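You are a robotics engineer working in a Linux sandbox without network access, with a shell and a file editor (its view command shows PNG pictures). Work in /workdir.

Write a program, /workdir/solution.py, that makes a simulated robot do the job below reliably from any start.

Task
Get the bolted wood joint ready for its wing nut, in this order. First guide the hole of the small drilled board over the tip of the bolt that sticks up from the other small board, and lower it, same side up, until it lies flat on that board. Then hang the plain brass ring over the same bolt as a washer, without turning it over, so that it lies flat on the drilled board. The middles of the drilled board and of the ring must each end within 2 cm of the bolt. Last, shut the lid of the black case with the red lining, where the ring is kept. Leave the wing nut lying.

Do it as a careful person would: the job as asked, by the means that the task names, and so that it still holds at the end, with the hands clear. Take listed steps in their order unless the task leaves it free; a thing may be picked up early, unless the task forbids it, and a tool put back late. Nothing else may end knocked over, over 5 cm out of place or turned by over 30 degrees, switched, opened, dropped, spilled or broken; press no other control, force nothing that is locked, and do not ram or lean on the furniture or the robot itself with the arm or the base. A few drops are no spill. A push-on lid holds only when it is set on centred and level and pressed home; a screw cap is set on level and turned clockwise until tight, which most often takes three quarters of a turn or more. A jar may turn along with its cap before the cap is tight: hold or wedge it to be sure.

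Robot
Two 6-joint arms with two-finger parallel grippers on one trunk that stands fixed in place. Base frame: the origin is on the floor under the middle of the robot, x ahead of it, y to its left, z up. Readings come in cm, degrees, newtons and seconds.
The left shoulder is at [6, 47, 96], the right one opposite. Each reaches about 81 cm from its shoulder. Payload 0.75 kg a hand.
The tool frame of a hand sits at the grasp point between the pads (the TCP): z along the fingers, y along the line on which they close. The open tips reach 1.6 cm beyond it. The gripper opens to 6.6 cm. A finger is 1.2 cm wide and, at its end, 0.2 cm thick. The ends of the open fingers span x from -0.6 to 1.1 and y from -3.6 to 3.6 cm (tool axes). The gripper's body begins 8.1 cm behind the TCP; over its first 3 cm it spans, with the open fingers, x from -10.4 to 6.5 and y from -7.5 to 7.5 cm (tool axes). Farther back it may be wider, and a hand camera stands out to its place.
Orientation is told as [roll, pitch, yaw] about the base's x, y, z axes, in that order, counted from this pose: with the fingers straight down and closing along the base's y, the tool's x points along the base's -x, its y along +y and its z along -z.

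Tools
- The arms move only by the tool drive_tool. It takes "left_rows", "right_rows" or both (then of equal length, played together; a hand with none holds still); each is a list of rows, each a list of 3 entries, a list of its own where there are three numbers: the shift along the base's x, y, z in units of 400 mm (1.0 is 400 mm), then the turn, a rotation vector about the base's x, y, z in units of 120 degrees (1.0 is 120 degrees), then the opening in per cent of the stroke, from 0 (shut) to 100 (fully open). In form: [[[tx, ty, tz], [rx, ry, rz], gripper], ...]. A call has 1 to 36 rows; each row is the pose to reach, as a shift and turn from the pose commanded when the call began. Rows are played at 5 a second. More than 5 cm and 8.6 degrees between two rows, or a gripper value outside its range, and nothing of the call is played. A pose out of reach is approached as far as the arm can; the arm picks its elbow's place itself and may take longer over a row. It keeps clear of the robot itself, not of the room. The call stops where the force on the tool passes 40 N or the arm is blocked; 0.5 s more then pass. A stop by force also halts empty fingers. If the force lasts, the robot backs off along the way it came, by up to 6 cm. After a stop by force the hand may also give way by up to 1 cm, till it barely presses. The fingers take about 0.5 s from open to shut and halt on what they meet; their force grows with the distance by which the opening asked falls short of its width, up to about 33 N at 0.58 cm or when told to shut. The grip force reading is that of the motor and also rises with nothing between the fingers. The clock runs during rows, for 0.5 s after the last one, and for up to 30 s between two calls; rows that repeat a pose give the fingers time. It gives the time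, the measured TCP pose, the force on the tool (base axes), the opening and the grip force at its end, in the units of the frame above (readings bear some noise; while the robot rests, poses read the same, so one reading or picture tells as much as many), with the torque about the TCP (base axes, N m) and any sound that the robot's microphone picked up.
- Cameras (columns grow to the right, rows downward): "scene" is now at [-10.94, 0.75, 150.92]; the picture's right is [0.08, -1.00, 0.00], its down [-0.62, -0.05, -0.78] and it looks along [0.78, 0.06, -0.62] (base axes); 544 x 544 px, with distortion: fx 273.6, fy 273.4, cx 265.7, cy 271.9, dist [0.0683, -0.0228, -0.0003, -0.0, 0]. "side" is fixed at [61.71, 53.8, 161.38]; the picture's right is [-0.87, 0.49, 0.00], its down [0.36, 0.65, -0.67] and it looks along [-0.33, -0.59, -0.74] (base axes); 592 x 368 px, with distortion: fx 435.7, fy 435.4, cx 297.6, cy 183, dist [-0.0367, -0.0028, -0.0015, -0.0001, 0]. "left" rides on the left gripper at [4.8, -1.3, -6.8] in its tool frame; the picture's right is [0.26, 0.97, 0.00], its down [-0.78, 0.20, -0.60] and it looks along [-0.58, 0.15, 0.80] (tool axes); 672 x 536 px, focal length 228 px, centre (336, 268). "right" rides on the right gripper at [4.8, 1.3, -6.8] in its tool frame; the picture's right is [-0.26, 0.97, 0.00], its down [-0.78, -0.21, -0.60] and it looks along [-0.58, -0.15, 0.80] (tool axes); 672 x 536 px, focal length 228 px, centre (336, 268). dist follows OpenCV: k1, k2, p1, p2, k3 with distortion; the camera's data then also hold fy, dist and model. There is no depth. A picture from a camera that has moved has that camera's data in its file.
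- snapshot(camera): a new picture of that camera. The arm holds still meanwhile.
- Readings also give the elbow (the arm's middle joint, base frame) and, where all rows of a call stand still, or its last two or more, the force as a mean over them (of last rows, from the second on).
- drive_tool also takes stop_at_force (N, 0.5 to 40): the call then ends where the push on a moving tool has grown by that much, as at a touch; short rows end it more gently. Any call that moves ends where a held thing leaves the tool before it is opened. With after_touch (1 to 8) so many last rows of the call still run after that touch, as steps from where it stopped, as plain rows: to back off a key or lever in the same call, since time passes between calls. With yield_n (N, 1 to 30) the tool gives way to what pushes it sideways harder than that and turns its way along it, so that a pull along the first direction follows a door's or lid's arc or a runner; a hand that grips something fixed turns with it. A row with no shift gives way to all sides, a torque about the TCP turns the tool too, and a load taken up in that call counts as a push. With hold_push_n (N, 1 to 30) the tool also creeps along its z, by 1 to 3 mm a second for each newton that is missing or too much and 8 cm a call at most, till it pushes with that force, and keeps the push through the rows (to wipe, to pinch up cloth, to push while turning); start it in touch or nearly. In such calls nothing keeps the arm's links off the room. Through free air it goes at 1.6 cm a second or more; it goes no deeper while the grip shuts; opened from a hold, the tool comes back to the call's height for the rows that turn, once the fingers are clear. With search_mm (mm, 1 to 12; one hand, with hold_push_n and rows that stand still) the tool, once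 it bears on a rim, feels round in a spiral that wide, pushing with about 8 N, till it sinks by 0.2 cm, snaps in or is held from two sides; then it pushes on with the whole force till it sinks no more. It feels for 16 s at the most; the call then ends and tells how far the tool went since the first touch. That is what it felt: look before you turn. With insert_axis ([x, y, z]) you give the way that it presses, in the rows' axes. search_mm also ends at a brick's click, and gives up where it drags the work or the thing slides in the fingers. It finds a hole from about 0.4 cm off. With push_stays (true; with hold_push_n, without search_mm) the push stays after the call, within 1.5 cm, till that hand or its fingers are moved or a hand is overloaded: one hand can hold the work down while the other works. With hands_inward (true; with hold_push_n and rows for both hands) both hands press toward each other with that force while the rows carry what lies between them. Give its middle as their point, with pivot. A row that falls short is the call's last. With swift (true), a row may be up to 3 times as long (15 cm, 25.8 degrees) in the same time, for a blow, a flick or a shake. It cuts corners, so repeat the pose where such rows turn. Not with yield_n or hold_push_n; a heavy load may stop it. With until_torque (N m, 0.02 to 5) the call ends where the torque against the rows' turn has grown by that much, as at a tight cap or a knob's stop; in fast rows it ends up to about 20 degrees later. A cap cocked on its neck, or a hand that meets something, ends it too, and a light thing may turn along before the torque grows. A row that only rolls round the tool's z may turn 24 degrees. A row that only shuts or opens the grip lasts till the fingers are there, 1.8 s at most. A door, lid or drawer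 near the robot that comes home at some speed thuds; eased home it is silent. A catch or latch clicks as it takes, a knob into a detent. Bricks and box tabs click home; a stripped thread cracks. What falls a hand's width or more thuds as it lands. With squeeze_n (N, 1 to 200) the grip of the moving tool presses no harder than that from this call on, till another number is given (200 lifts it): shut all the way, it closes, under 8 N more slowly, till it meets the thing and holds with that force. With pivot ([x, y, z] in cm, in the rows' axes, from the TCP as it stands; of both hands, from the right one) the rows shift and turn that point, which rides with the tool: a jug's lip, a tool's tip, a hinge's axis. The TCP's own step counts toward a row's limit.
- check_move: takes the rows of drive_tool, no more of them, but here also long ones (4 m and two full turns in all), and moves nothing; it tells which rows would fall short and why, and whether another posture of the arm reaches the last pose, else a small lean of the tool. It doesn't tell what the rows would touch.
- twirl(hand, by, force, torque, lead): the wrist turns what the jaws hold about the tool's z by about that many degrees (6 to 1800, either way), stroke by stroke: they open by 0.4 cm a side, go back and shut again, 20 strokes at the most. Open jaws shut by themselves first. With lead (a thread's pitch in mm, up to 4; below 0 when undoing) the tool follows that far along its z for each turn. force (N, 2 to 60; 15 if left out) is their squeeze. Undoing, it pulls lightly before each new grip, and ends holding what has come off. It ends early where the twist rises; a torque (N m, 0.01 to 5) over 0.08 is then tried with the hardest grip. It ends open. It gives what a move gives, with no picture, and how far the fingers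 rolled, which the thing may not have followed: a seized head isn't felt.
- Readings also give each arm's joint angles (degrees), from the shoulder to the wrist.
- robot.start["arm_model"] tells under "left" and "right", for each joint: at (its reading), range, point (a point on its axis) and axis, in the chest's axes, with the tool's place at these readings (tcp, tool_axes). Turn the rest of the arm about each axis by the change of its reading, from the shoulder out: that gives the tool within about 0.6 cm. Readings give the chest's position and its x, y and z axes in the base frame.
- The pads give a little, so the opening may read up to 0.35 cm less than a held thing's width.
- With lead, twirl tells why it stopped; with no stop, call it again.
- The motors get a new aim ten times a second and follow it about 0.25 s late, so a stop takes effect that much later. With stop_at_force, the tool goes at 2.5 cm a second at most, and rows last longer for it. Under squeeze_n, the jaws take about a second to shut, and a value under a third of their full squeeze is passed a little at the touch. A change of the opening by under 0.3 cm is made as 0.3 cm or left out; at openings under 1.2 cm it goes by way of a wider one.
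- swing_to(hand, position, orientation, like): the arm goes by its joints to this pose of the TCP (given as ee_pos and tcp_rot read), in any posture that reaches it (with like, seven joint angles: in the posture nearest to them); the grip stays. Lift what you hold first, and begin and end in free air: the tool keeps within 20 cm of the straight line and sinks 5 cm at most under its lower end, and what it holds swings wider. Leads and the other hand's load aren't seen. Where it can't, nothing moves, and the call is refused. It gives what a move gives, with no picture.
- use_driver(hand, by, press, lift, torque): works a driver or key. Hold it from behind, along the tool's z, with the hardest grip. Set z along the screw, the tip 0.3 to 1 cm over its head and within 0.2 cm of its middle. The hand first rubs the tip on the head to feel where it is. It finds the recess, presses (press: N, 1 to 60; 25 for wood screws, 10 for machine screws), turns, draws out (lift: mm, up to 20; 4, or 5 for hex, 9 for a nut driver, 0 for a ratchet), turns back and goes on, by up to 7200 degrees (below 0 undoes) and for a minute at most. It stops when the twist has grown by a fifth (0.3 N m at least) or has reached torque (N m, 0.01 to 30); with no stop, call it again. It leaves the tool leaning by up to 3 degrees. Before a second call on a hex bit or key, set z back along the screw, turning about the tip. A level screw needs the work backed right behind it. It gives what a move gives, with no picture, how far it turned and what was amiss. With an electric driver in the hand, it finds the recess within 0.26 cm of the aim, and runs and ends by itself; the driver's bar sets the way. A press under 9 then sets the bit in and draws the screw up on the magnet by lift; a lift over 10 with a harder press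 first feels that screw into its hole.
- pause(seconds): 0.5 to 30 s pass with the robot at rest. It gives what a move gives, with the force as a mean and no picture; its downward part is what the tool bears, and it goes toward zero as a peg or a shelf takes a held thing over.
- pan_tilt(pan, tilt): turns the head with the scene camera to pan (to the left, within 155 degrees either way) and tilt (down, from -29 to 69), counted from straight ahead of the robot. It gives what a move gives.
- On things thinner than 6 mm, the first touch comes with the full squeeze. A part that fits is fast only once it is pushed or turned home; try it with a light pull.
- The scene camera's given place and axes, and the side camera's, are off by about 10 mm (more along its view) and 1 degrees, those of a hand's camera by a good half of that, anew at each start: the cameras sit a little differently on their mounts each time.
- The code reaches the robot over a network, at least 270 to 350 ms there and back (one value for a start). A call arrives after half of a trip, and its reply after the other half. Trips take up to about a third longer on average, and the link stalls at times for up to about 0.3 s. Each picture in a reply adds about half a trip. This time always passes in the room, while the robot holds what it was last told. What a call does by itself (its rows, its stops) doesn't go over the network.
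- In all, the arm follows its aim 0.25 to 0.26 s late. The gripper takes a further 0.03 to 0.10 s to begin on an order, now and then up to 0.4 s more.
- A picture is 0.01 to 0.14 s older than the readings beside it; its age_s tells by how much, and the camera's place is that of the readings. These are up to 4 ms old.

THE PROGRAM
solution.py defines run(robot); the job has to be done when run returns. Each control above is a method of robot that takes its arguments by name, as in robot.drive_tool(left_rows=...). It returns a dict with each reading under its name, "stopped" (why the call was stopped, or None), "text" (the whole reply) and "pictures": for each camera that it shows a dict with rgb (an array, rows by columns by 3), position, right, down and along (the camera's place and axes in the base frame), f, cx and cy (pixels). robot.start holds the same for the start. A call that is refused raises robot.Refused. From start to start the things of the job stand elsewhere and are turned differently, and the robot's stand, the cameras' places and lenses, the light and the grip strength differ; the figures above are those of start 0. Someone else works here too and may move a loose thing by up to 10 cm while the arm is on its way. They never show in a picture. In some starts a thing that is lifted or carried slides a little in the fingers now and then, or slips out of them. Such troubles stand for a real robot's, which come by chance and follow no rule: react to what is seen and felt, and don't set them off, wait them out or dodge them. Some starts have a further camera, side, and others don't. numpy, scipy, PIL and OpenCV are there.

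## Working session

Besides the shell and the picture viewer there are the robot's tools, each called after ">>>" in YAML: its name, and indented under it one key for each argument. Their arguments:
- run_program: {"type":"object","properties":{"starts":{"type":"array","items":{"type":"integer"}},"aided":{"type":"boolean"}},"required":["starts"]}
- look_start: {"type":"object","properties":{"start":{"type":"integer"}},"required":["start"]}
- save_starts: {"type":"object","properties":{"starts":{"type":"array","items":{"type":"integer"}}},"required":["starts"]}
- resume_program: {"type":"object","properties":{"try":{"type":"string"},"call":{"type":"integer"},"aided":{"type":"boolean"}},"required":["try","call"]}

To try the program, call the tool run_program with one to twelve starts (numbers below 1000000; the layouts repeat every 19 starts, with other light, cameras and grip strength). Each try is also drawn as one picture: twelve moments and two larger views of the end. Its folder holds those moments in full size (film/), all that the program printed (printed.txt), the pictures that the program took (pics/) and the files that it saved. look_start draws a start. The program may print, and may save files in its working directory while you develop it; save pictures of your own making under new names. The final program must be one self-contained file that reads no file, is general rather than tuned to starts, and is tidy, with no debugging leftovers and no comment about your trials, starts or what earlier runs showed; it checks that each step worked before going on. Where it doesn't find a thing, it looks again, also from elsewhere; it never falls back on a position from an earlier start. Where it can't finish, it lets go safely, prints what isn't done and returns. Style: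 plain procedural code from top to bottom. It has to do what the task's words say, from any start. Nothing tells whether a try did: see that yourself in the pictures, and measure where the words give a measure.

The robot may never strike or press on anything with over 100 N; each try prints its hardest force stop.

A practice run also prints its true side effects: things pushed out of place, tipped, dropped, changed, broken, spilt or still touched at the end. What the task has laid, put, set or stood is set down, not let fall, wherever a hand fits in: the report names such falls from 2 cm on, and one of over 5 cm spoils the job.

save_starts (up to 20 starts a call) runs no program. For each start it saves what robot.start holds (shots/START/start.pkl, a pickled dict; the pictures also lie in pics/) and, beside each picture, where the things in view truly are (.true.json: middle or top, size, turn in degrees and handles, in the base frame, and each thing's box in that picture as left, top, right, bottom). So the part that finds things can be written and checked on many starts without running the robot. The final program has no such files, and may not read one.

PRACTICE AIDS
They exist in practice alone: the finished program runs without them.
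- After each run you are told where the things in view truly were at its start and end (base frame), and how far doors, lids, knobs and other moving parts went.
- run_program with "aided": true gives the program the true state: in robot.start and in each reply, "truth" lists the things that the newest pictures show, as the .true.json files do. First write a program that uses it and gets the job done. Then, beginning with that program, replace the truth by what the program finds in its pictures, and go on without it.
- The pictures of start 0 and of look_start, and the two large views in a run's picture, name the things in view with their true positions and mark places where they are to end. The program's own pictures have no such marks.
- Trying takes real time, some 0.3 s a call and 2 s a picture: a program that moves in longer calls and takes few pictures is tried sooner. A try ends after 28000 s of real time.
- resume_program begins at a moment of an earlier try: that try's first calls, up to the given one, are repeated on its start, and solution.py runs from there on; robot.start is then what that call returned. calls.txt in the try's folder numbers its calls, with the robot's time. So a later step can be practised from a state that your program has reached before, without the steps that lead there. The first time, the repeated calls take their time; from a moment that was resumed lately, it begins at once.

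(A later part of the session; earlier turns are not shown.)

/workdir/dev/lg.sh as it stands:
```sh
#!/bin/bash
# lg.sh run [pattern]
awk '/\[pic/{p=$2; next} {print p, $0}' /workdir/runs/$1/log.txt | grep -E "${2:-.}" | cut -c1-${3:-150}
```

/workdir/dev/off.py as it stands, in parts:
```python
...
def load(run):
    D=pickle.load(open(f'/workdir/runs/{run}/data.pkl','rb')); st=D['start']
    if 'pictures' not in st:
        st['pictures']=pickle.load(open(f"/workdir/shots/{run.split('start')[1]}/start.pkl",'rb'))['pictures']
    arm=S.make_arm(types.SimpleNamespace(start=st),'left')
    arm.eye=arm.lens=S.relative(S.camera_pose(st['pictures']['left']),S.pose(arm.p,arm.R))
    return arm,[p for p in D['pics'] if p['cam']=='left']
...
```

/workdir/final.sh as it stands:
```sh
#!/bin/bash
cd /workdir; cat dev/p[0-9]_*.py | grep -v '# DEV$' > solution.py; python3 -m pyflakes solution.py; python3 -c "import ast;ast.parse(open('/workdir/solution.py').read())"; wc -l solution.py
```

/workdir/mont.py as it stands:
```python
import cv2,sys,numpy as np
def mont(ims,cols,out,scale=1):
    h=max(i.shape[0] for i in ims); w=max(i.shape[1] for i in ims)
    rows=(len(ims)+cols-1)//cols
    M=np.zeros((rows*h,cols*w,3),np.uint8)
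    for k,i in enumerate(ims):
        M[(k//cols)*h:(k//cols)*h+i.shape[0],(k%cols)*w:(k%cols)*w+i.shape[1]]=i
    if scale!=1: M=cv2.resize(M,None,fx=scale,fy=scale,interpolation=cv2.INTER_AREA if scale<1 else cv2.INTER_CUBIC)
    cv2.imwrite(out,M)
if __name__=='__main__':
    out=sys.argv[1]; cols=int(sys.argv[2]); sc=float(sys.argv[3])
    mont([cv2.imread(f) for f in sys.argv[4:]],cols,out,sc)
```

>>> run_program:
  starts: [0,1,2,3,4,5,7,8]
  aided: true

```text
start 0: the program ran to its end; ended at 138 s after 91 calls; force stops 0; side effects: none; picture: runs/022_start0/film.png
truly, at the start (base frame, cm): drilled board middle [39.1, 24.4, 80.9], turned -90.0 degrees; board with bolt middle [44.4, 6.4, 83.1], turned 22.0 degrees; brass ring middle [37.9, -10.3, 85.4], turned -90.0 degrees; red-lined case lid middle [52.7, -15.4, 92.2], turned to 104.0 degrees (shut 0.0, open 104.0); cleaner spray trigger middle [41.7, -30.1, 102.6], turned to -0.0 degrees (shut 0.0, open 22.0); buffing pad middle [37.9, -10.3, 82.9], turned -90.0 degrees; weed control spray trigger middle [50.9, -29.5, 102.6], turned to -0.0 degrees (shut 0.0, open 22.0); cleaner spray bottle middle [39.3, -32.8, 93.5], turned -132.0 degrees; red-lined case middle [42.0, -14.8, 82.5], turned -93.0 degrees; coiled black cable middle [43.8, -18.4, 81.6]; weed control spray bottle middle [48.5, -32.2, 93.5], turned -132.0 degrees; glue bottle cap middle [30.8, -48.3, 91.1], turned -150.0 degrees; wing nut middle [57.0, 13.0, 81.0], turned -90.0 degrees; small screwdriver middle [52.7, 31.2, 82.0], turned -2.0 degrees; glue bottle middle [30.8, -48.3, 86.2], turned -150.0 degrees; smoked plastic case lid middle [69.9, -12.2, 104.3], turned to -0.0 degrees (shut 0.0, open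 100.0)
truly, at the end (base frame, cm): drilled board middle [44.8, 6.5, 82.8], turned -110.0 degrees; board with bolt middle [44.7, 6.5, 83.1], turned 22.0 degrees; brass ring middle [37.9, -10.3, 85.4], turned -90.0 degrees; red-lined case lid middle [52.7, -15.4, 92.2], turned to 104.0 degrees (shut 0.0, open 104.0); buffing pad middle [37.9, -10.3, 82.9], turned -90.0 degrees; wing nut middle [57.0, 13.0, 81.0], turned -90.0 degrees; cleaner spray trigger middle [41.7, -30.1, 102.6], turned to -0.0 degrees (shut 0.0, open 22.0); red-lined case middle [42.0, -14.8, 82.5], turned -93.0 degrees; small screwdriver middle [52.7, 31.2, 82.0], turned -2.0 degrees; coiled black cable middle [43.8, -18.4, 81.6]; pliers handle middle [48.7, 33.6, 80.4], turned to 0.0 degrees (shut 0.0, open 30.0); bent chrome tube middle [57.7, 30.3, 81.1], turned -106.0 degrees; cleaner spray bottle middle [39.3, -32.8, 93.5], turned -132.0 degrees; weed control spray trigger middle [50.9, -29.5, 102.6], turned to -0.0 degrees (shut 0.0, open 22.0); pliers middle [48.5, 35.5, 80.4], turned -12.0 degrees; glue bottle cap middle [30.8, -48.3, 91.1], turned -150.0 degrees
truly, parts that move: red-lined case lid turns from 0 (shut) to 104 (open) degrees: 104 at the start, 104 to 104 on the way, 104 at the end; cleaner spray trigger turns from 0 (shut) to 22 (open) degrees: -0 at the start, -0 to -0 on the way, -0 at the end; weed control spray trigger turns from 0 (shut) to 22 (open) degrees: -0 at the start, -0 to -0 on the way, -0 at the end; smoked plastic case lid turns from 0 (shut) to 100 (open) degrees: -0 at the start, -0 to -0 on the way, -0 at the end; pliers handle turns from 0 (shut) to 30 (open) degrees: 0 at the start, 0 to 0 on the way, 0 at the end
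mount_board: the thing slipped out of the fingers
check_board: the drilled board is not on the bolt
True

start 1: the program ran to its end; ended at 211 s after 147 calls; force stops 0; side effects: lap board tipped; picture: runs/022_start1/film.png
truly, at the start (base frame, cm): drilled board middle [44.2, 20.6, 80.9], turned -90.0 degrees; board with bolt middle [49.9, 4.2, 83.1], turned -50.0 degrees; brass ring middle [42.9, -15.3, 85.4], turned -90.0 degrees; red-lined case lid middle [57.7, -20.4, 92.2], turned to 104.0 degrees (shut 0.0, open 104.0); cleaner spray trigger middle [46.7, -35.1, 102.6], turned to -0.0 degrees (shut 0.0, open 22.0); weed control spray trigger middle [55.9, -34.5, 102.6], turned to -0.0 degrees (shut 0.0, open 22.0); cleaner spray bottle middle [44.3, -37.8, 93.5], turned -132.0 degrees; buffing pad middle [42.9, -15.3, 82.9], turned -90.0 degrees; weed control spray bottle middle [53.5, -37.2, 93.5], turned -132.0 degrees; red-lined case middle [47.0, -19.8, 82.5], turned -93.0 degrees; coiled black cable middle [48.8, -23.4, 81.6]; glue bottle cap middle [35.8, -53.3, 91.1], turned -150.0 degrees; glue bottle middle [35.8, -53.3, 86.2], turned -150.0 degrees; putty tin middle [46.3, -58.5, 90.8], turned -150.0 degrees; smoked plastic case lid middle [74.9, -17.1, 104.3], turned to -0.0 degrees (shut 0.0, open 100.0); steel rod middle [50.3, -61.2, 97.2], turned 2.0 degrees
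truly, at the end (base frame, cm): drilled board middle [46.4, -5.3, 80.9], turned 75.0 degrees; board with bolt middle [50.0, 4.6, 83.1], turned -50.0 degrees; brass ring middle [43.0, -16.5, 85.4], turned -88.0 degrees; red-lined case lid middle [57.9, -21.1, 92.2], turned to 104.0 degrees (shut 0.0, open 104.0); buffing pad middle [43.0, -16.5, 82.9], turned -88.0 degrees; red-lined case middle [47.2, -20.9, 82.5], turned -91.0 degrees; wing nut middle [62.0, 8.0, 81.0], turned -90.0 degrees; coiled black cable middle [49.1, -24.5, 81.6]; cleaner spray trigger middle [46.7, -35.1, 102.6], turned to -0.0 degrees (shut 0.0, open 22.0); smoked plastic case middle [75.0, -17.1, 101.0], turned -90.0 degrees; small screwdriver middle [57.7, 26.2, 82.0], turned -2.0 degrees; weed control spray trigger middle [55.9, -34.5, 102.6], turned to -0.0 degrees (shut 0.0, open 22.0); smoked plastic case lid middle [74.9, -17.1, 104.3], turned to -0.0 degrees (shut 0.0, open 100.0); parts organiser lid middle [75.3, -16.8, 87.8], turned to -0.0 degrees (shut 0.0, open 92.0); cleaner spray bottle middle [44.3, -37.8, 93.5], turned -132.0 degrees; bent chrome tube middle [62.6, 25.3, 81.1], turned -106.0 degrees
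truly, parts that move: red-lined case lid turns from 0 (shut) to 104 (open) degrees: 104 at the start, 104 to 104 on the way, 104 at the end; cleaner spray trigger turns from 0 (shut) to 22 (open) degrees: -0 at the start, -0 to -0 on the way, -0 at the end; weed control spray trigger turns from 0 (shut) to 22 (open) degrees: -0 at the start, -0 to -0 on the way, -0 at the end; smoked plastic case lid turns from 0 (shut) to 100 (open) degrees: -0 at the start, -0 to -0 on the way, -0 at the end; pliers handle turns from 0 (shut) to 30 (open) degrees: 0 at the start, 0 to 0 on the way, 0 at the end; oilstone box lid turns from 0 (shut) to 108 (open) degrees: 108 at the start, 108 to 108 on the way, 108 at the end; parts organiser lid turns from 0 (shut) to 92 (open) degrees: -0 at the start, -0 to -0 on the way, -0 at the end
mount_board: the thing slipped out of the fingers
check_board: the drilled board is not on the bolt
mount_board: the hand could not close in
check_board: the drilled board is not on the bolt
mount_board: the left arm does not reach [50.8, -7.0, 85.9]
check_board: the drilled board is not on the bolt
mount_board: the left arm does not reach [50.8, -7.2, 85.9]
check_board: the drilled board is not on the bolt
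mount_board: the left arm does not reach [50.8, -7.1, 85.8]
check_board: the drilled board is not on the bolt
mount_board: the left arm does not reach [50.8, -7.0, 85.9]
check_board: the drilled board is not on the bolt
False

start 2: the program ran to its end; ended at 181 s after 118 calls; force stops 0; side effects: none; picture: runs/022_start2/film.png
truly, at the start (base frame, cm): drilled board middle [42.2, 16.3, 80.9], turned -90.0 degrees; board with bolt middle [39.2, 4.8, 83.1], turned 30.0 degrees; brass ring middle [37.9, -15.3, 85.4], turned -90.0 degrees; red-lined case lid middle [52.7, -20.4, 92.2], turned to 104.0 degrees (shut 0.0, open 104.0); cleaner spray trigger middle [41.7, -35.1, 102.6], turned to -0.0 degrees (shut 0.0, open 22.0); weed control spray trigger middle [50.9, -34.5, 102.6], turned to -0.0 degrees (shut 0.0, open 22.0); cleaner spray bottle middle [39.3, -37.8, 93.5], turned -132.0 degrees; weed control spray bottle middle [48.5, -37.2, 93.5], turned -132.0 degrees; buffing pad middle [37.9, -15.3, 82.9], turned -90.0 degrees; coiled black cable middle [43.8, -23.4, 81.6]; red-lined case middle [42.0, -19.8, 82.5], turned -93.0 degrees; glue bottle cap middle [30.8, -53.3, 91.1], turned -150.0 degrees; smoked plastic case lid middle [69.9, -17.1, 104.3], turned to -0.0 degrees (shut 0.0, open 100.0); smoked plastic case middle [70.0, -17.1, 101.0], turned -90.0 degrees; glue bottle middle [30.8, -53.3, 86.2], turned -150.0 degrees; 50 mm bolt middle [59.9, -21.6, 80.9], turned -75.0 degrees
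truly, at the end (base frame, cm): drilled board middle [39.4, 5.3, 82.8], turned 66.0 degrees; board with bolt middle [39.4, 5.4, 83.1], turned 30.0 degrees; brass ring middle [37.9, -15.3, 85.4], turned -90.0 degrees; red-lined case lid middle [52.7, -20.4, 92.2], turned to 104.0 degrees (shut 0.0, open 104.0); buffing pad middle [37.9, -15.3, 82.9], turned -90.0 degrees; wing nut middle [57.0, 8.0, 81.0], turned -90.0 degrees; cleaner spray trigger middle [41.7, -35.1, 102.6], turned to -0.0 degrees (shut 0.0, open 22.0); small screwdriver middle [52.7, 26.2, 82.0], turned -2.0 degrees; pliers handle middle [48.7, 28.6, 80.4], turned to 0.0 degrees (shut 0.0, open 30.0); pliers middle [48.5, 30.5, 80.4], turned -12.0 degrees; red-lined case middle [42.0, -19.8, 82.5], turned -93.0 degrees; bent chrome tube middle [57.6, 25.3, 81.1], turned -106.0 degrees; 30 mm bolt middle [63.3, -1.9, 80.9], turned -115.0 degrees; weed control spray trigger middle [50.9, -34.5, 102.6], turned to -0.0 degrees (shut 0.0, open 22.0); cleaner spray bottle middle [39.3, -37.8, 93.5], turned -132.0 degrees; coiled black cable middle [43.8, -23.4, 81.6]
truly, parts that move: red-lined case lid turns from 0 (shut) to 104 (open) degrees: 104 at the start, 104 to 104 on the way, 104 at the end; cleaner spray trigger turns from 0 (shut) to 22 (open) degrees: -0 at the start, -0 to -0 on the way, -0 at the end; weed control spray trigger turns from 0 (shut) to 22 (open) degrees: -0 at the start, -0 to -0 on the way, -0 at the end; smoked plastic case lid turns from 0 (shut) to 100 (open) degrees: -0 at the start, -0 to -0 on the way, -0 at the end; pliers handle turns from 0 (shut) to 30 (open) degrees: 0 at the start, 0 to 0 on the way, 0 at the end; oilstone box lid turns from 0 (shut) to 108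 (open) degrees: 108 at the start, 108 to 108 on the way, 108 at the end
mount_board: the thing slipped out of the fingers
check_board: the drilled board is not on the bolt
mount_board: the drilled board had fallen on its other face
check_board: the drilled board is not on the bolt
True

start 3: the program ran to its end; ended at 144 s after 110 calls; force stops 0; side effects: lap board tipped; picture: runs/022_start3/film.png
truly, at the start (base frame, cm): drilled board middle [37.3, 19.0, 80.9], turned -90.0 degrees; board with bolt middle [39.6, 4.6, 83.1], turned -95.0 degrees; brass ring middle [37.9, -15.3, 85.4], turned -90.0 degrees; red-lined case lid middle [52.7, -20.4, 92.2], turned to 104.0 degrees (shut 0.0, open 104.0); cleaner spray trigger middle [41.7, -35.1, 102.6], turned to -0.0 degrees (shut 0.0, open 22.0); weed control spray trigger middle [50.9, -34.5, 102.6], turned to -0.0 degrees (shut 0.0, open 22.0); cleaner spray bottle middle [39.3, -37.8, 93.5], turned -132.0 degrees; buffing pad middle [37.9, -15.3, 82.9], turned -90.0 degrees; weed control spray bottle middle [48.5, -37.2, 93.5], turned -132.0 degrees; red-lined case middle [42.0, -19.8, 82.5], turned -93.0 degrees; coiled black cable middle [43.8, -23.4, 81.6]; glue bottle cap middle [30.8, -53.3, 91.1], turned -150.0 degrees; wing nut middle [57.0, 8.0, 81.0], turned -90.0 degrees; small screwdriver middle [52.7, 26.2, 82.0], turned -2.0 degrees; smoked plastic case lid middle [69.9, -17.2, 104.3], turned to -0.0 degrees (shut 0.0, open 100.0); pliers handle middle [48.7, 28.6, 80.4], turned to 0.0 degrees (shut 0.0, open 30.0)
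truly, at the end (base frame, cm): drilled board middle [41.2, 10.1, 82.8], turned 87.0 degrees; board with bolt middle [39.6, 4.6, 83.1], turned -95.0 degrees; brass ring middle [37.9, -15.3, 85.4], turned -90.0 degrees; red-lined case lid middle [52.7, -20.4, 92.2], turned to 104.0 degrees (shut 0.0, open 104.0); wing nut middle [57.0, 8.0, 81.0], turned -90.0 degrees; small screwdriver middle [52.7, 26.2, 82.0], turned -2.0 degrees; pliers handle middle [48.7, 28.6, 80.4], turned to 0.0 degrees (shut 0.0, open 30.0); cleaner spray trigger middle [41.7, -35.1, 102.6], turned to -0.0 degrees (shut 0.0, open 22.0); bent chrome tube middle [57.7, 25.3, 81.1], turned -106.0 degrees; pliers middle [48.5, 30.5, 80.4], turned -12.0 degrees; buffing pad middle [37.9, -15.3, 82.9], turned -90.0 degrees; 30 mm bolt middle [63.3, -1.9, 80.9], turned -115.0 degrees; red-lined case middle [42.0, -19.8, 82.5], turned -93.0 degrees; weed control spray trigger middle [50.9, -34.5, 102.6], turned to -0.0 degrees (shut 0.0, open 22.0); cleaner spray bottle middle [39.3, -37.8, 93.5], turned -132.0 degrees; glue bottle cap middle [30.8, -53.3, 91.1], turned -150.0 degrees
truly, parts that move: red-lined case lid turns from 0 (shut) to 104 (open) degrees: 104 at the start, 104 to 104 on the way, 104 at the end; cleaner spray trigger turns from 0 (shut) to 22 (open) degrees: -0 at the start, -0 to -0 on the way, -0 at the end; weed control spray trigger turns from 0 (shut) to 22 (open) degrees: -0 at the start, -0 to -0 on the way, -0 at the end; smoked plastic case lid turns from 0 (shut) to 100 (open) degrees: -0 at the start, -0 to -0 on the way, -0 at the end; pliers handle turns from 0 (shut) to 30 (open) degrees: 0 at the start, 0 to 0 on the way, 0 at the end
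mount_board: the thing slipped out of the fingers
check_board: the drilled board is not on the bolt
mount_board: the thing slipped out of the fingers
check_board: the drilled board is not on the bolt
mount_board: the hand could not close in
check_board: the drilled board is not on the bolt
mount_board: the hand could not close in
check_board: the drilled board is not on the bolt
mount_board: the hand could not close in
check_board: the drilled board is not on the bolt
mount_board: the hand could not close in
check_board: the drilled board is not on the bolt
False

start 4: the program ran to its end; ended at 313 s after 197 calls; force stops 0; side effects: lap board tipped; picture: runs/022_start4/film.png
truly, at the start (base frame, cm): drilled board middle [41.4, 21.0, 80.9], turned -90.0 degrees; board with bolt middle [39.1, 6.2, 83.1], turned -84.0 degrees; brass ring middle [37.9, -15.3, 85.4], turned -90.0 degrees; red-lined case lid middle [52.7, -20.4, 92.2], turned to 104.0 degrees (shut 0.0, open 104.0); cleaner spray trigger middle [41.7, -35.1, 102.6], turned to -0.0 degrees (shut 0.0, open 22.0); weed control spray trigger middle [50.9, -34.5, 102.6], turned to -0.0 degrees (shut 0.0, open 22.0); cleaner spray bottle middle [39.3, -37.8, 93.5], turned -132.0 degrees; weed control spray bottle middle [48.5, -37.2, 93.5], turned -132.0 degrees; buffing pad middle [37.9, -15.3, 82.9], turned -90.0 degrees; coiled black cable middle [43.8, -23.4, 81.6]; red-lined case middle [42.0, -19.8, 82.5], turned -93.0 degrees; glue bottle cap middle [30.8, -53.3, 91.1], turned -150.0 degrees; smoked plastic case lid middle [69.9, -17.1, 104.3], turned to -0.0 degrees (shut 0.0, open 100.0); glue bottle middle [30.8, -53.3, 86.2], turned -150.0 degrees; smoked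 plastic case middle [70.0, -17.1, 101.0], turned -90.0 degrees; putty tin middle [41.3, -58.5, 90.8], turned -150.0 degrees
truly, at the end (base frame, cm): drilled board middle [44.2, 4.2, 84.3], turned -78.0 degrees; board with bolt middle [38.1, 4.8, 83.1], turned -82.0 degrees; brass ring middle [37.9, -15.3, 85.4], turned -90.0 degrees; red-lined case lid middle [52.7, -20.4, 92.2], turned to 104.0 degrees (shut 0.0, open 104.0); cleaner spray trigger middle [41.7, -35.1, 102.6], turned to -0.0 degrees (shut 0.0, open 22.0); buffing pad middle [37.9, -15.3, 82.9], turned -90.0 degrees; wing nut middle [57.0, 8.0, 81.0], turned -90.0 degrees; small screwdriver middle [52.7, 26.2, 82.0], turned -2.0 degrees; red-lined case middle [42.0, -19.8, 82.5], turned -93.0 degrees; 30 mm bolt middle [63.3, -1.9, 80.9], turned -115.0 degrees; weed control spray trigger middle [50.9, -34.5, 102.6], turned to -0.0 degrees (shut 0.0, open 22.0); pliers handle middle [48.7, 28.6, 80.4], turned to 0.0 degrees (shut 0.0, open 30.0); cleaner spray bottle middle [39.3, -37.8, 93.5], turned -132.0 degrees; bent chrome tube middle [57.6, 25.3, 81.1], turned -106.0 degrees; coiled black cable middle [43.8, -23.4, 81.6]; pliers middle [48.5, 30.5, 80.4], turned -12.0 degrees
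truly, parts that move: red-lined case lid turns from 0 (shut) to 104 (open) degrees: 104 at the start, 104 to 104 on the way, 104 at the end; cleaner spray trigger turns from 0 (shut) to 22 (open) degrees: -0 at the start, -0 to -0 on the way, -0 at the end; weed control spray trigger turns from 0 (shut) to 22 (open) degrees: -0 at the start, -0 to -0 on the way, -0 at the end; smoked plastic case lid turns from 0 (shut) to 100 (open) degrees: -0 at the start, -0 to -0 on the way, -0 at the end; pliers handle turns from 0 (shut) to 30 (open) degrees: 0 at the start, 0 to 0 on the way, 0 at the end; oilstone box lid turns from 0 (shut) to 108 (open) degrees: 108 at the start, 108 to 108 on the way, 108 at the end; parts organiser lid turns from 0 (shut) to 92 (open) degrees: -0 at the start, -0 to -0 on the way, -0 at the end
mount_board: the thing slipped out of the fingers
check_board: the drilled board is not on the bolt
mount_board: the thing slipped out of the fingers
check_board: the drilled board is not on the bolt
mount_board: the drilled board had fallen on its other face
check_board: the drilled board is not on the bolt
mount_board: the hand could not close in
check_board: the drilled board is not on the bolt
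mount_board: the hand could not close in
check_board: the drilled board is not on the bolt
mount_board: the hand could not close in
check_board: the drilled board is not on the bolt
False

start 5: the program ran to its end; ended at 122 s after 81 calls; force stops 0; side effects: none; picture: runs/022_start5/film.png
truly, at the start (base frame, cm): drilled board middle [35.3, 15.3, 80.9], turned -90.0 degrees; board with bolt middle [34.0, -1.9, 83.1], turned 5.0 degrees; brass ring middle [32.9, -15.3, 85.4], turned -90.0 degrees; red-lined case lid middle [47.7, -20.4, 92.2], turned to 104.0 degrees (shut 0.0, open 104.0); cleaner spray trigger middle [36.7, -35.1, 102.6], turned to -0.0 degrees (shut 0.0, open 22.0); weed control spray trigger middle [45.9, -34.5, 102.6], turned to -0.0 degrees (shut 0.0, open 22.0); cleaner spray bottle middle [34.3, -37.8, 93.5], turned -132.0 degrees; weed control spray bottle middle [43.5, -37.2, 93.5], turned -132.0 degrees; buffing pad middle [32.9, -15.3, 82.9], turned -90.0 degrees; coiled black cable middle [38.8, -23.4, 81.6]; red-lined case middle [37.0, -19.8, 82.5], turned -93.0 degrees; smoked plastic case lid middle [64.9, -17.2, 104.3], turned to -0.0 degrees (shut 0.0, open 100.0); smoked plastic case middle [65.0, -17.2, 101.0], turned -90.0 degrees; glue bottle cap middle [26.1, -53.3, 91.1], turned -152.0 degrees; clear storage box lid middle [68.5, -21.5, 99.0], turned to -0.0 degrees (shut 0.0, open 100.0); tape roll middle [65.5, -27.5, 90.2], turned -90.0 degrees
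truly, at the end (base frame, cm): drilled board middle [34.0, -1.8, 82.8], turned -105.0 degrees; board with bolt middle [34.0, -1.8, 83.1], turned 5.0 degrees; brass ring middle [32.9, -15.3, 85.4], turned -90.0 degrees; red-lined case lid middle [47.7, -20.4, 92.2], turned to 104.0 degrees (shut 0.0, open 104.0); buffing pad middle [32.9, -15.3, 82.9], turned -90.0 degrees; cleaner spray trigger middle [36.7, -35.1, 102.6], turned to -0.0 degrees (shut 0.0, open 22.0); red-lined case middle [37.0, -19.8, 82.5], turned -93.0 degrees; wing nut middle [52.0, 8.0, 81.0], turned -90.0 degrees; weed control spray trigger middle [45.9, -34.5, 102.6], turned to -0.0 degrees (shut 0.0, open 22.0); coiled black cable middle [38.8, -23.4, 81.6]; cleaner spray bottle middle [34.3, -37.8, 93.5], turned -132.0 degrees; small screwdriver middle [47.7, 26.2, 82.0], turned -2.0 degrees; pliers handle middle [43.7, 28.6, 80.4], turned to 0.0 degrees (shut 0.0, open 30.0); glue bottle cap middle [26.1, -53.3, 91.1], turned -152.0 degrees; bent chrome tube middle [52.7, 25.3, 81.1], turned -106.0 degrees; pliers middle [43.5, 30.5, 80.4], turned -12.0 degrees
truly, parts that move: red-lined case lid turns from 0 (shut) to 104 (open) degrees: 104 at the start, 104 to 104 on the way, 104 at the end; cleaner spray trigger turns from 0 (shut) to 22 (open) degrees: -0 at the start, -0 to -0 on the way, -0 at the end; weed control spray trigger turns from 0 (shut) to 22 (open) degrees: -0 at the start, -0 to -0 on the way, -0 at the end; smoked plastic case lid turns from 0 (shut) to 100 (open) degrees: -0 at the start, -0 to -0 on the way, -0 at the end; clear storage box lid turns from 0 (shut) to 100 (open) degrees: -0 at the start, -0 to -0 on the way, -0 at the end; pliers handle turns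 from 0 (shut) to 30 (open) degrees: 0 at the start, 0 to 0 on the way, 0 at the end; oilstone box lid turns from 0 (shut) to 108 (open) degrees: 108 at the start, 108 to 108 on the way, 108 at the end; parts organiser lid turns from 0 (shut) to 92 (open) degrees: -0 at the start, -0 to -0 on the way, -0 at the end
mount_board: the thing slipped out of the fingers
check_board: the drilled board is not on the bolt
True

start 7: the program ran to its end; ended at 527 s after 299 calls; force stops 0; side effects: lap board tipped; picture: runs/022_start7/film.png
truly, at the start (base frame, cm): drilled board middle [39.6, 23.1, 80.9], turned -90.0 degrees; board with bolt middle [44.6, 13.0, 83.1], turned -173.0 degrees; brass ring middle [37.9, -10.3, 85.4], turned -90.0 degrees; red-lined case lid middle [52.7, -15.4, 92.2], turned to 104.0 degrees (shut 0.0, open 104.0); cleaner spray trigger middle [41.7, -30.1, 102.6], turned to -0.0 degrees (shut 0.0, open 22.0); weed control spray trigger middle [50.9, -29.5, 102.6], turned to -0.0 degrees (shut 0.0, open 22.0); cleaner spray bottle middle [39.3, -32.8, 93.5], turned -132.0 degrees; buffing pad middle [37.9, -10.3, 82.9], turned -90.0 degrees; weed control spray bottle middle [48.5, -32.2, 93.5], turned -132.0 degrees; red-lined case middle [42.0, -14.8, 82.5], turned -93.0 degrees; coiled black cable middle [43.8, -18.4, 81.6]; glue bottle cap middle [30.8, -48.3, 91.1], turned -150.0 degrees; glue bottle middle [30.8, -48.3, 86.2], turned -150.0 degrees; smoked plastic case lid middle [69.9, -12.1, 104.3], turned to -0.0 degrees (shut 0.0, open 100.0); smoked plastic case middle [70.0, -12.1, 101.0], turned -90.0 degrees; wing nut middle [57.0, 13.0, 81.0], turned -90.0 degrees
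truly, at the end (base frame, cm): drilled board middle [54.3, 20.6, 87.0], turned 77.0 degrees; board with bolt middle [44.6, 13.0, 83.1], turned -173.0 degrees; brass ring middle [37.9, -10.3, 85.4], turned -90.0 degrees; red-lined case lid middle [52.7, -15.4, 92.2], turned to 104.0 degrees (shut 0.0, open 104.0); cleaner spray trigger middle [41.7, -30.1, 102.6], turned to -0.0 degrees (shut 0.0, open 22.0); wing nut middle [57.0, 13.0, 81.0], turned -90.0 degrees; 30 mm bolt middle [59.6, 3.0, 80.9], turned -75.0 degrees; buffing pad middle [37.9, -10.3, 82.9], turned -90.0 degrees; 30 mm bolt middle [63.3, 3.1, 80.9], turned -115.0 degrees; 40 mm bolt middle [59.7, -6.8, 80.9], turned -75.0 degrees; 40 mm bolt middle [63.1, -6.7, 80.9], turned -115.0 degrees; red-lined case middle [42.0, -14.8, 82.5], turned -93.0 degrees; smoked plastic case middle [70.0, -12.1, 101.0], turned -90.0 degrees; smoked plastic case lid middle [69.9, -12.1, 104.3], turned to -0.0 degrees (shut 0.0, open 100.0); coiled black cable middle [43.8, -18.4, 81.6]; cleaner spray bottle middle [39.3, -32.8, 93.5], turned -132.0 degrees
truly, parts that move: red-lined case lid turns from 0 (shut) to 104 (open) degrees: 104 at the start, 104 to 104 on the way, 104 at the end; cleaner spray trigger turns from 0 (shut) to 22 (open) degrees: -0 at the start, -0 to -0 on the way, -0 at the end; weed control spray trigger turns from 0 (shut) to 22 (open) degrees: -0 at the start, -0 to -0 on the way, -0 at the end; smoked plastic case lid turns from 0 (shut) to 100 (open) degrees: -0 at the start, -0 to -0 on the way, -0 at the end; pliers handle turns from 0 (shut) to 30 (open) degrees: 0 at the start, 0 to 0 on the way, 0 at the end; oilstone box lid turns from 0 (shut) to 108 (open) degrees: 108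 at the start, 108 to 108 on the way, 108 at the end
mount_board: the thing slipped out of the fingers
check_board: the drilled board is not on the bolt
mount_board: the left hand was stopped: stopped in row 11 (left hand): the held thing left the tool; the commanded pose is now the measured one
check_board: the drilled board was not found
mount_board: the drilled board was not found
check_board: the drilled board was not found
mount_board: the drilled board was not found
check_board: the drilled board was not found
mount_board: the drilled board was not found
check_board: the drilled board was not found
mount_board: the drilled board was not found
check_board: the drilled board was not found
False

start 8: the program ran to its end; ended at 746 s after 440 calls; force stops 0; side effects: lap board tipped; lap board was dropped, not set down; picture: runs/022_start8/film.png
truly, at the start (base frame, cm): drilled board middle [43.4, 14.2, 80.9], turned -90.0 degrees; board with bolt middle [47.1, 2.7, 83.1], turned 162.0 degrees; brass ring middle [42.9, -10.3, 85.4], turned -90.0 degrees; red-lined case lid middle [57.7, -15.4, 92.2], turned to 104.0 degrees (shut 0.0, open 104.0); cleaner spray trigger middle [46.7, -30.1, 102.6], turned to -0.0 degrees (shut 0.0, open 22.0); weed control spray trigger middle [55.9, -29.5, 102.6], turned to -0.0 degrees (shut 0.0, open 22.0); cleaner spray bottle middle [44.3, -32.8, 93.5], turned -132.0 degrees; weed control spray bottle middle [53.5, -32.2, 93.5], turned -132.0 degrees; glue bottle cap middle [35.8, -48.3, 91.1], turned -150.0 degrees; buffing pad middle [42.9, -10.3, 82.9], turned -90.0 degrees; coiled black cable middle [48.8, -18.4, 81.6]; red-lined case middle [47.0, -14.8, 82.5], turned -93.0 degrees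; glue bottle middle [35.8, -48.3, 86.2], turned -150.0 degrees; putty tin middle [46.3, -53.5, 90.8], turned -150.0 degrees; steel rod middle [50.3, -56.2, 97.2], turned 2.0 degrees; wax tin middle [45.3, -53.5, 85.0], turned -150.0 degrees
truly, at the end (base frame, cm): drilled board middle [47.2, 10.1, 82.5], turned -101.0 degrees; board with bolt middle [47.1, 2.7, 83.1], turned 162.0 degrees; brass ring middle [42.9, -10.3, 85.4], turned -90.0 degrees; red-lined case lid middle [57.7, -15.4, 92.2], turned to 104.0 degrees (shut 0.0, open 104.0); buffing pad middle [42.9, -10.3, 82.9], turned -90.0 degrees; wing nut middle [62.0, 13.0, 81.0], turned -90.0 degrees; 30 mm bolt middle [64.6, 3.0, 80.9], turned -75.0 degrees; red-lined case middle [47.0, -14.8, 82.5], turned -93.0 degrees; cleaner spray trigger middle [46.7, -30.1, 102.6], turned to -0.0 degrees (shut 0.0, open 22.0); 40 mm bolt middle [64.7, -6.8, 80.9], turned -75.0 degrees; 30 mm bolt middle [68.3, 3.1, 80.9], turned -115.0 degrees; coiled black cable middle [48.8, -18.4, 81.6]; 40 mm bolt middle [68.1, -6.7, 80.9], turned -115.0 degrees; small screwdriver middle [57.7, 31.2, 82.0], turned -2.0 degrees; glue bottle cap middle [35.8, -48.3, 91.1], turned -150.0 degrees; smoked plastic case middle [75.0, -12.1, 101.0], turned -90.0 degrees
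truly, parts that move: red-lined case lid turns from 0 (shut) to 104 (open) degrees: 104 at the start, 104 to 104 on the way, 104 at the end; cleaner spray trigger turns from 0 (shut) to 22 (open) degrees: -0 at the start, -0 to -0 on the way, -0 at the end; weed control spray trigger turns from 0 (shut) to 22 (open) degrees: -0 at the start, -0 to -0 on the way, -0 at the end; pliers handle turns from 0 (shut) to 30 (open) degrees: 0 at the start, 0 to 0 on the way, 0 at the end; parts organiser lid turns from 0 (shut) to 92 (open) degrees: -0 at the start, -0 to -0 on the way, -0 at the end; smoked plastic case lid turns from 0 (shut) to 100 (open) degrees: -0 at the start, -0 to -0 on the way, -0 at the end
mount_board: the thing slipped out of the fingers
check_board: the drilled board was not found
mount_board: the drilled board was not found
check_board: the drilled board is not on the bolt
mount_board: the drilled board was not found
check_board: the drilled board was not found
mount_board: the drilled board was not found
check_board: the drilled board was not found
mount_board: the drilled board was not found
check_board: the drilled board was not found
mount_board: the drilled board was not found
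check_board: the drilled board was not found
False
```

```bash
cd /workdir; ./final.sh >/dev/null 2>&1; for s in 0 1 2 3 4 5 7 8; do echo == $s; dev/lg.sh 022_start$s "DROP|TROUBLE mount|face|grip" 330 | sed -e "s/'name': 'drilled board', //; s/'size': \[5.0, 14.0, 1.9\], //; s/'foot_top.*//" | head -9; done; python3 - <<'E'
import pickle,cv2,sys,numpy as np
sys.path.insert(0,'.')
from mont import mont
ims=[]
for s in (0,1,2,3,4,5,7,8):
    D=pickle.load(open(f'runs/022_start{s}/data.pkl','rb'))['pics']
    w=[i for i,p in enumerate(D) if p['tag']=='works']
    for i in (w[0]+1,w[min(2,len(w)-1)]+1):
        im=np.ascontiguousarray(cv2.imdecode(D[i]['rgb'],1)[:400,100:560,::-1]); cv2.putText(im,f"{s} {i}",(5,22),0,.7,(0,255,0),2); ims.append(im)
mont(ims,4,'v/a.png',.75)
E
```

```text
== 0
10   grip 4.96
11   face [1.0, 0.11052834242582321]
12 DROP 6.22
13 TROUBLE mount_board the thing slipped out of the fingers 54.5 [43.03 12.72 89.46] 0.0  {'centre': [43.3, 14.6, 80.9], 'yaw': -80.0, 'tilt': 0, 
19   grip 4.96
20   face [0.6676651835441589, 0.08455634117126465]
== 1
9   grip 4.95
10   face [1.0, 0.10449720919132233]
11 DROP 0.58
12 TROUBLE mount_board the thing slipped out of the fingers 48.0 [49.26  3.45 90.13] 0.0  {'centre': [47.9, 17.4, 88.2], 'yaw': -99.0, 'tilt': 2, 
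26 TROUBLE mount_board the hand could not close in 100.7 [45.83 -5.82 81.99] 6.58  {'centre': [47.9, 17.4, 88.2], 'yaw': -99.0, 'tilt': 2, 
32   grip 4.95
33   face [0.020439336076378822, 0.03753548488020897]
34 TROUBLE mount_board the left arm does not reach [50.8, -7.0, 85.9] 127.8 [44.74 -4.2  94.03] 6.53  {'centre': [46.3, -5.3, 81.0], 'yaw': 75.0, 'tilt': 180, 
40   grip 4.95
== 2
13   grip 4.95
14   face [0.9999999403953552, 0.11192446202039719]
15 DROP 1.28
16 TROUBLE mount_board the thing slipped out of the fingers 61.9 [38.36  6.14 90.54] 0.0  {'centre': [37.3, 18.0, 89.7], 'yaw': -99.0, 'tilt': 1, 
24   grip 4.95
25   face [0.04829553887248039, 0.06392882019281387]
27 TROUBLE mount_board the drilled board had fallen on its other face 127.5 [39.42 17.82 81.57] 4.99  {'centre': [43.9, 15.7, 81.0], 'yaw': 68.0, 'tilt': 0, 
33   grip 4.97
34   face [0.09017091244459152, 0.7571414709091187]
== 3
8   grip 4.95
9   face [1.0, 0.1386616975069046]
10 TROUBLE mount_board the thing slipped out of the fingers 37.6 [37.35 18.98 89.62] 0.0  {'centre': [37.5, 18.7, 80.9], 'yaw': -88.0, 'tilt': 0, 
16   grip 4.95
17   face [0.8321513533592224, 0.13099908828735352]
18 DROP 3.25
19 TROUBLE mount_board the thing slipped out of the fingers 67.2 [38.99  7.45 89.74] 0.0  {'centre': [41.2, 10.1, 82.8], 'yaw': 87.0, 'tilt': 180, 
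26 TROUBLE mount_board the hand could not close in 83.5 [40.9  10.31 83.59] 6.59  {'centre': [41.2, 10.1, 82.8], 'yaw': 87.0, 'tilt': 180, 
33 TROUBLE mount_board the hand could not close in 100.5 [40.97 10.37 83.68] 6.59  {'centre': [41.2, 10.1, 82.8], 'yaw': 87.0, 'tilt': 180, 
== 4
10   grip 4.95
11   face [1.0, 0.06867203116416931]
12 TROUBLE mount_board the thing slipped out of the fingers 45.5 [48.5  17.94 90.43] 0.0  {'centre': [49.1, 19.5, 80.9], 'yaw': -97.0, 'tilt': 0, 
18   grip 4.95
19   face [0.7474777698516846, 0.057471249252557755]
24 DROP 0.46
25 TROUBLE mount_board the thing slipped out of the fingers 92.0 [38.82  5.24 90.62] 0.0  {'centre': [41.3, 3.1, 82.8], 'yaw': -81.0, 'tilt': 0, 
32   grip 5.11
33   face [0.13328945636749268, 0.05813642218708992]
== 5
15   grip 4.94
16   face [1.0, 0.06755900382995605]
17 DROP 4.94
18 TROUBLE mount_board the thing slipped out of the fingers 72.6 [32.88  2.5  89.54] 0.0  {'centre': [34.2, 5.6, 80.9], 'yaw': -96.0, 'tilt': 0, 
24   grip 4.94
25   face [0.8891234397888184, 0.040962401777505875]
== 7
8   grip 4.95
9   face [1.0, 0.11886852234601974]
10 DROP 3.54
11 TROUBLE mount_board the thing slipped out of the fingers 52.7 [43.59 15.92 90.26] 0.0  {'centre': [46.8, 22.6, 80.9], 'yaw': 71.0, 'tilt': 180, 
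18   grip 4.95
19   face [0.00709565170109272, 0.05563908815383911]
20 TROUBLE mount_board the left hand was stopped: stopped in row 11 (left hand): the held thing left the tool; the commanded pose is now the measured one 105.8 [53.1  20.9  94.46] 2.33  {'centre': [54.7, 19.2, 87.4], 'yaw': 76.0, 'tilt': 95, 
40 TROUBLE mount_board the drilled board was not found 198.7 [ 46.12   5.86 100.23] 6.6  {'centre': [54.3, 20.6, 87.0], 'yaw': 77.0, 'tilt': 90, 
60 TROUBLE mount_board the drilled board was not found 292.1 [ 46.01   5.86 100.2 ] 6.6  {'centre': [54.3, 20.6, 87.0], 'yaw': 77.0, 'tilt': 90, 
== 8
8   grip 4.95
9   face [1.0, 0.06922990828752518]
10 DROP 4.0
11 TROUBLE mount_board the thing slipped out of the fingers 48.1 [45.76  7.17 89.85] 0.0  {'centre': [47.2, 10.1, 82.5], 'yaw': -101.0, 'tilt': 90, 
41 TROUBLE mount_board the drilled board was not found 189.0 [46.04  5.83 99.82] 6.6  {'centre': [47.2, 10.1, 82.5], 'yaw': -101.0, 'tilt': 90, 
67 TROUBLE mount_board the drilled board was not found 306.7 [46.17  5.92 99.99] 6.6  {'centre': [47.2, 10.1, 82.5], 'yaw': -101.0, 'tilt': 90, 
92 TROUBLE mount_board the drilled board was not found 429.8 [46.06  5.9  99.96] 6.6  {'centre': [47.2, 10.1, 82.5], 'yaw': -101.0, 'tilt': 90, 
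117 TROUBLE mount_board the drilled board was not found 551.0 [46.16  5.95 99.83] 6.6  {'centre': [47.2, 10.1, 82.5], 'yaw': -101.0, 'tilt': 90, 
137 TROUBLE mount_board the drilled board was not found 645.8 [46.    6.06 99.98] 6.6  {'centre': [47.2, 10.1, 82.5], 'yaw': -101.0, 'tilt': 90, 
```

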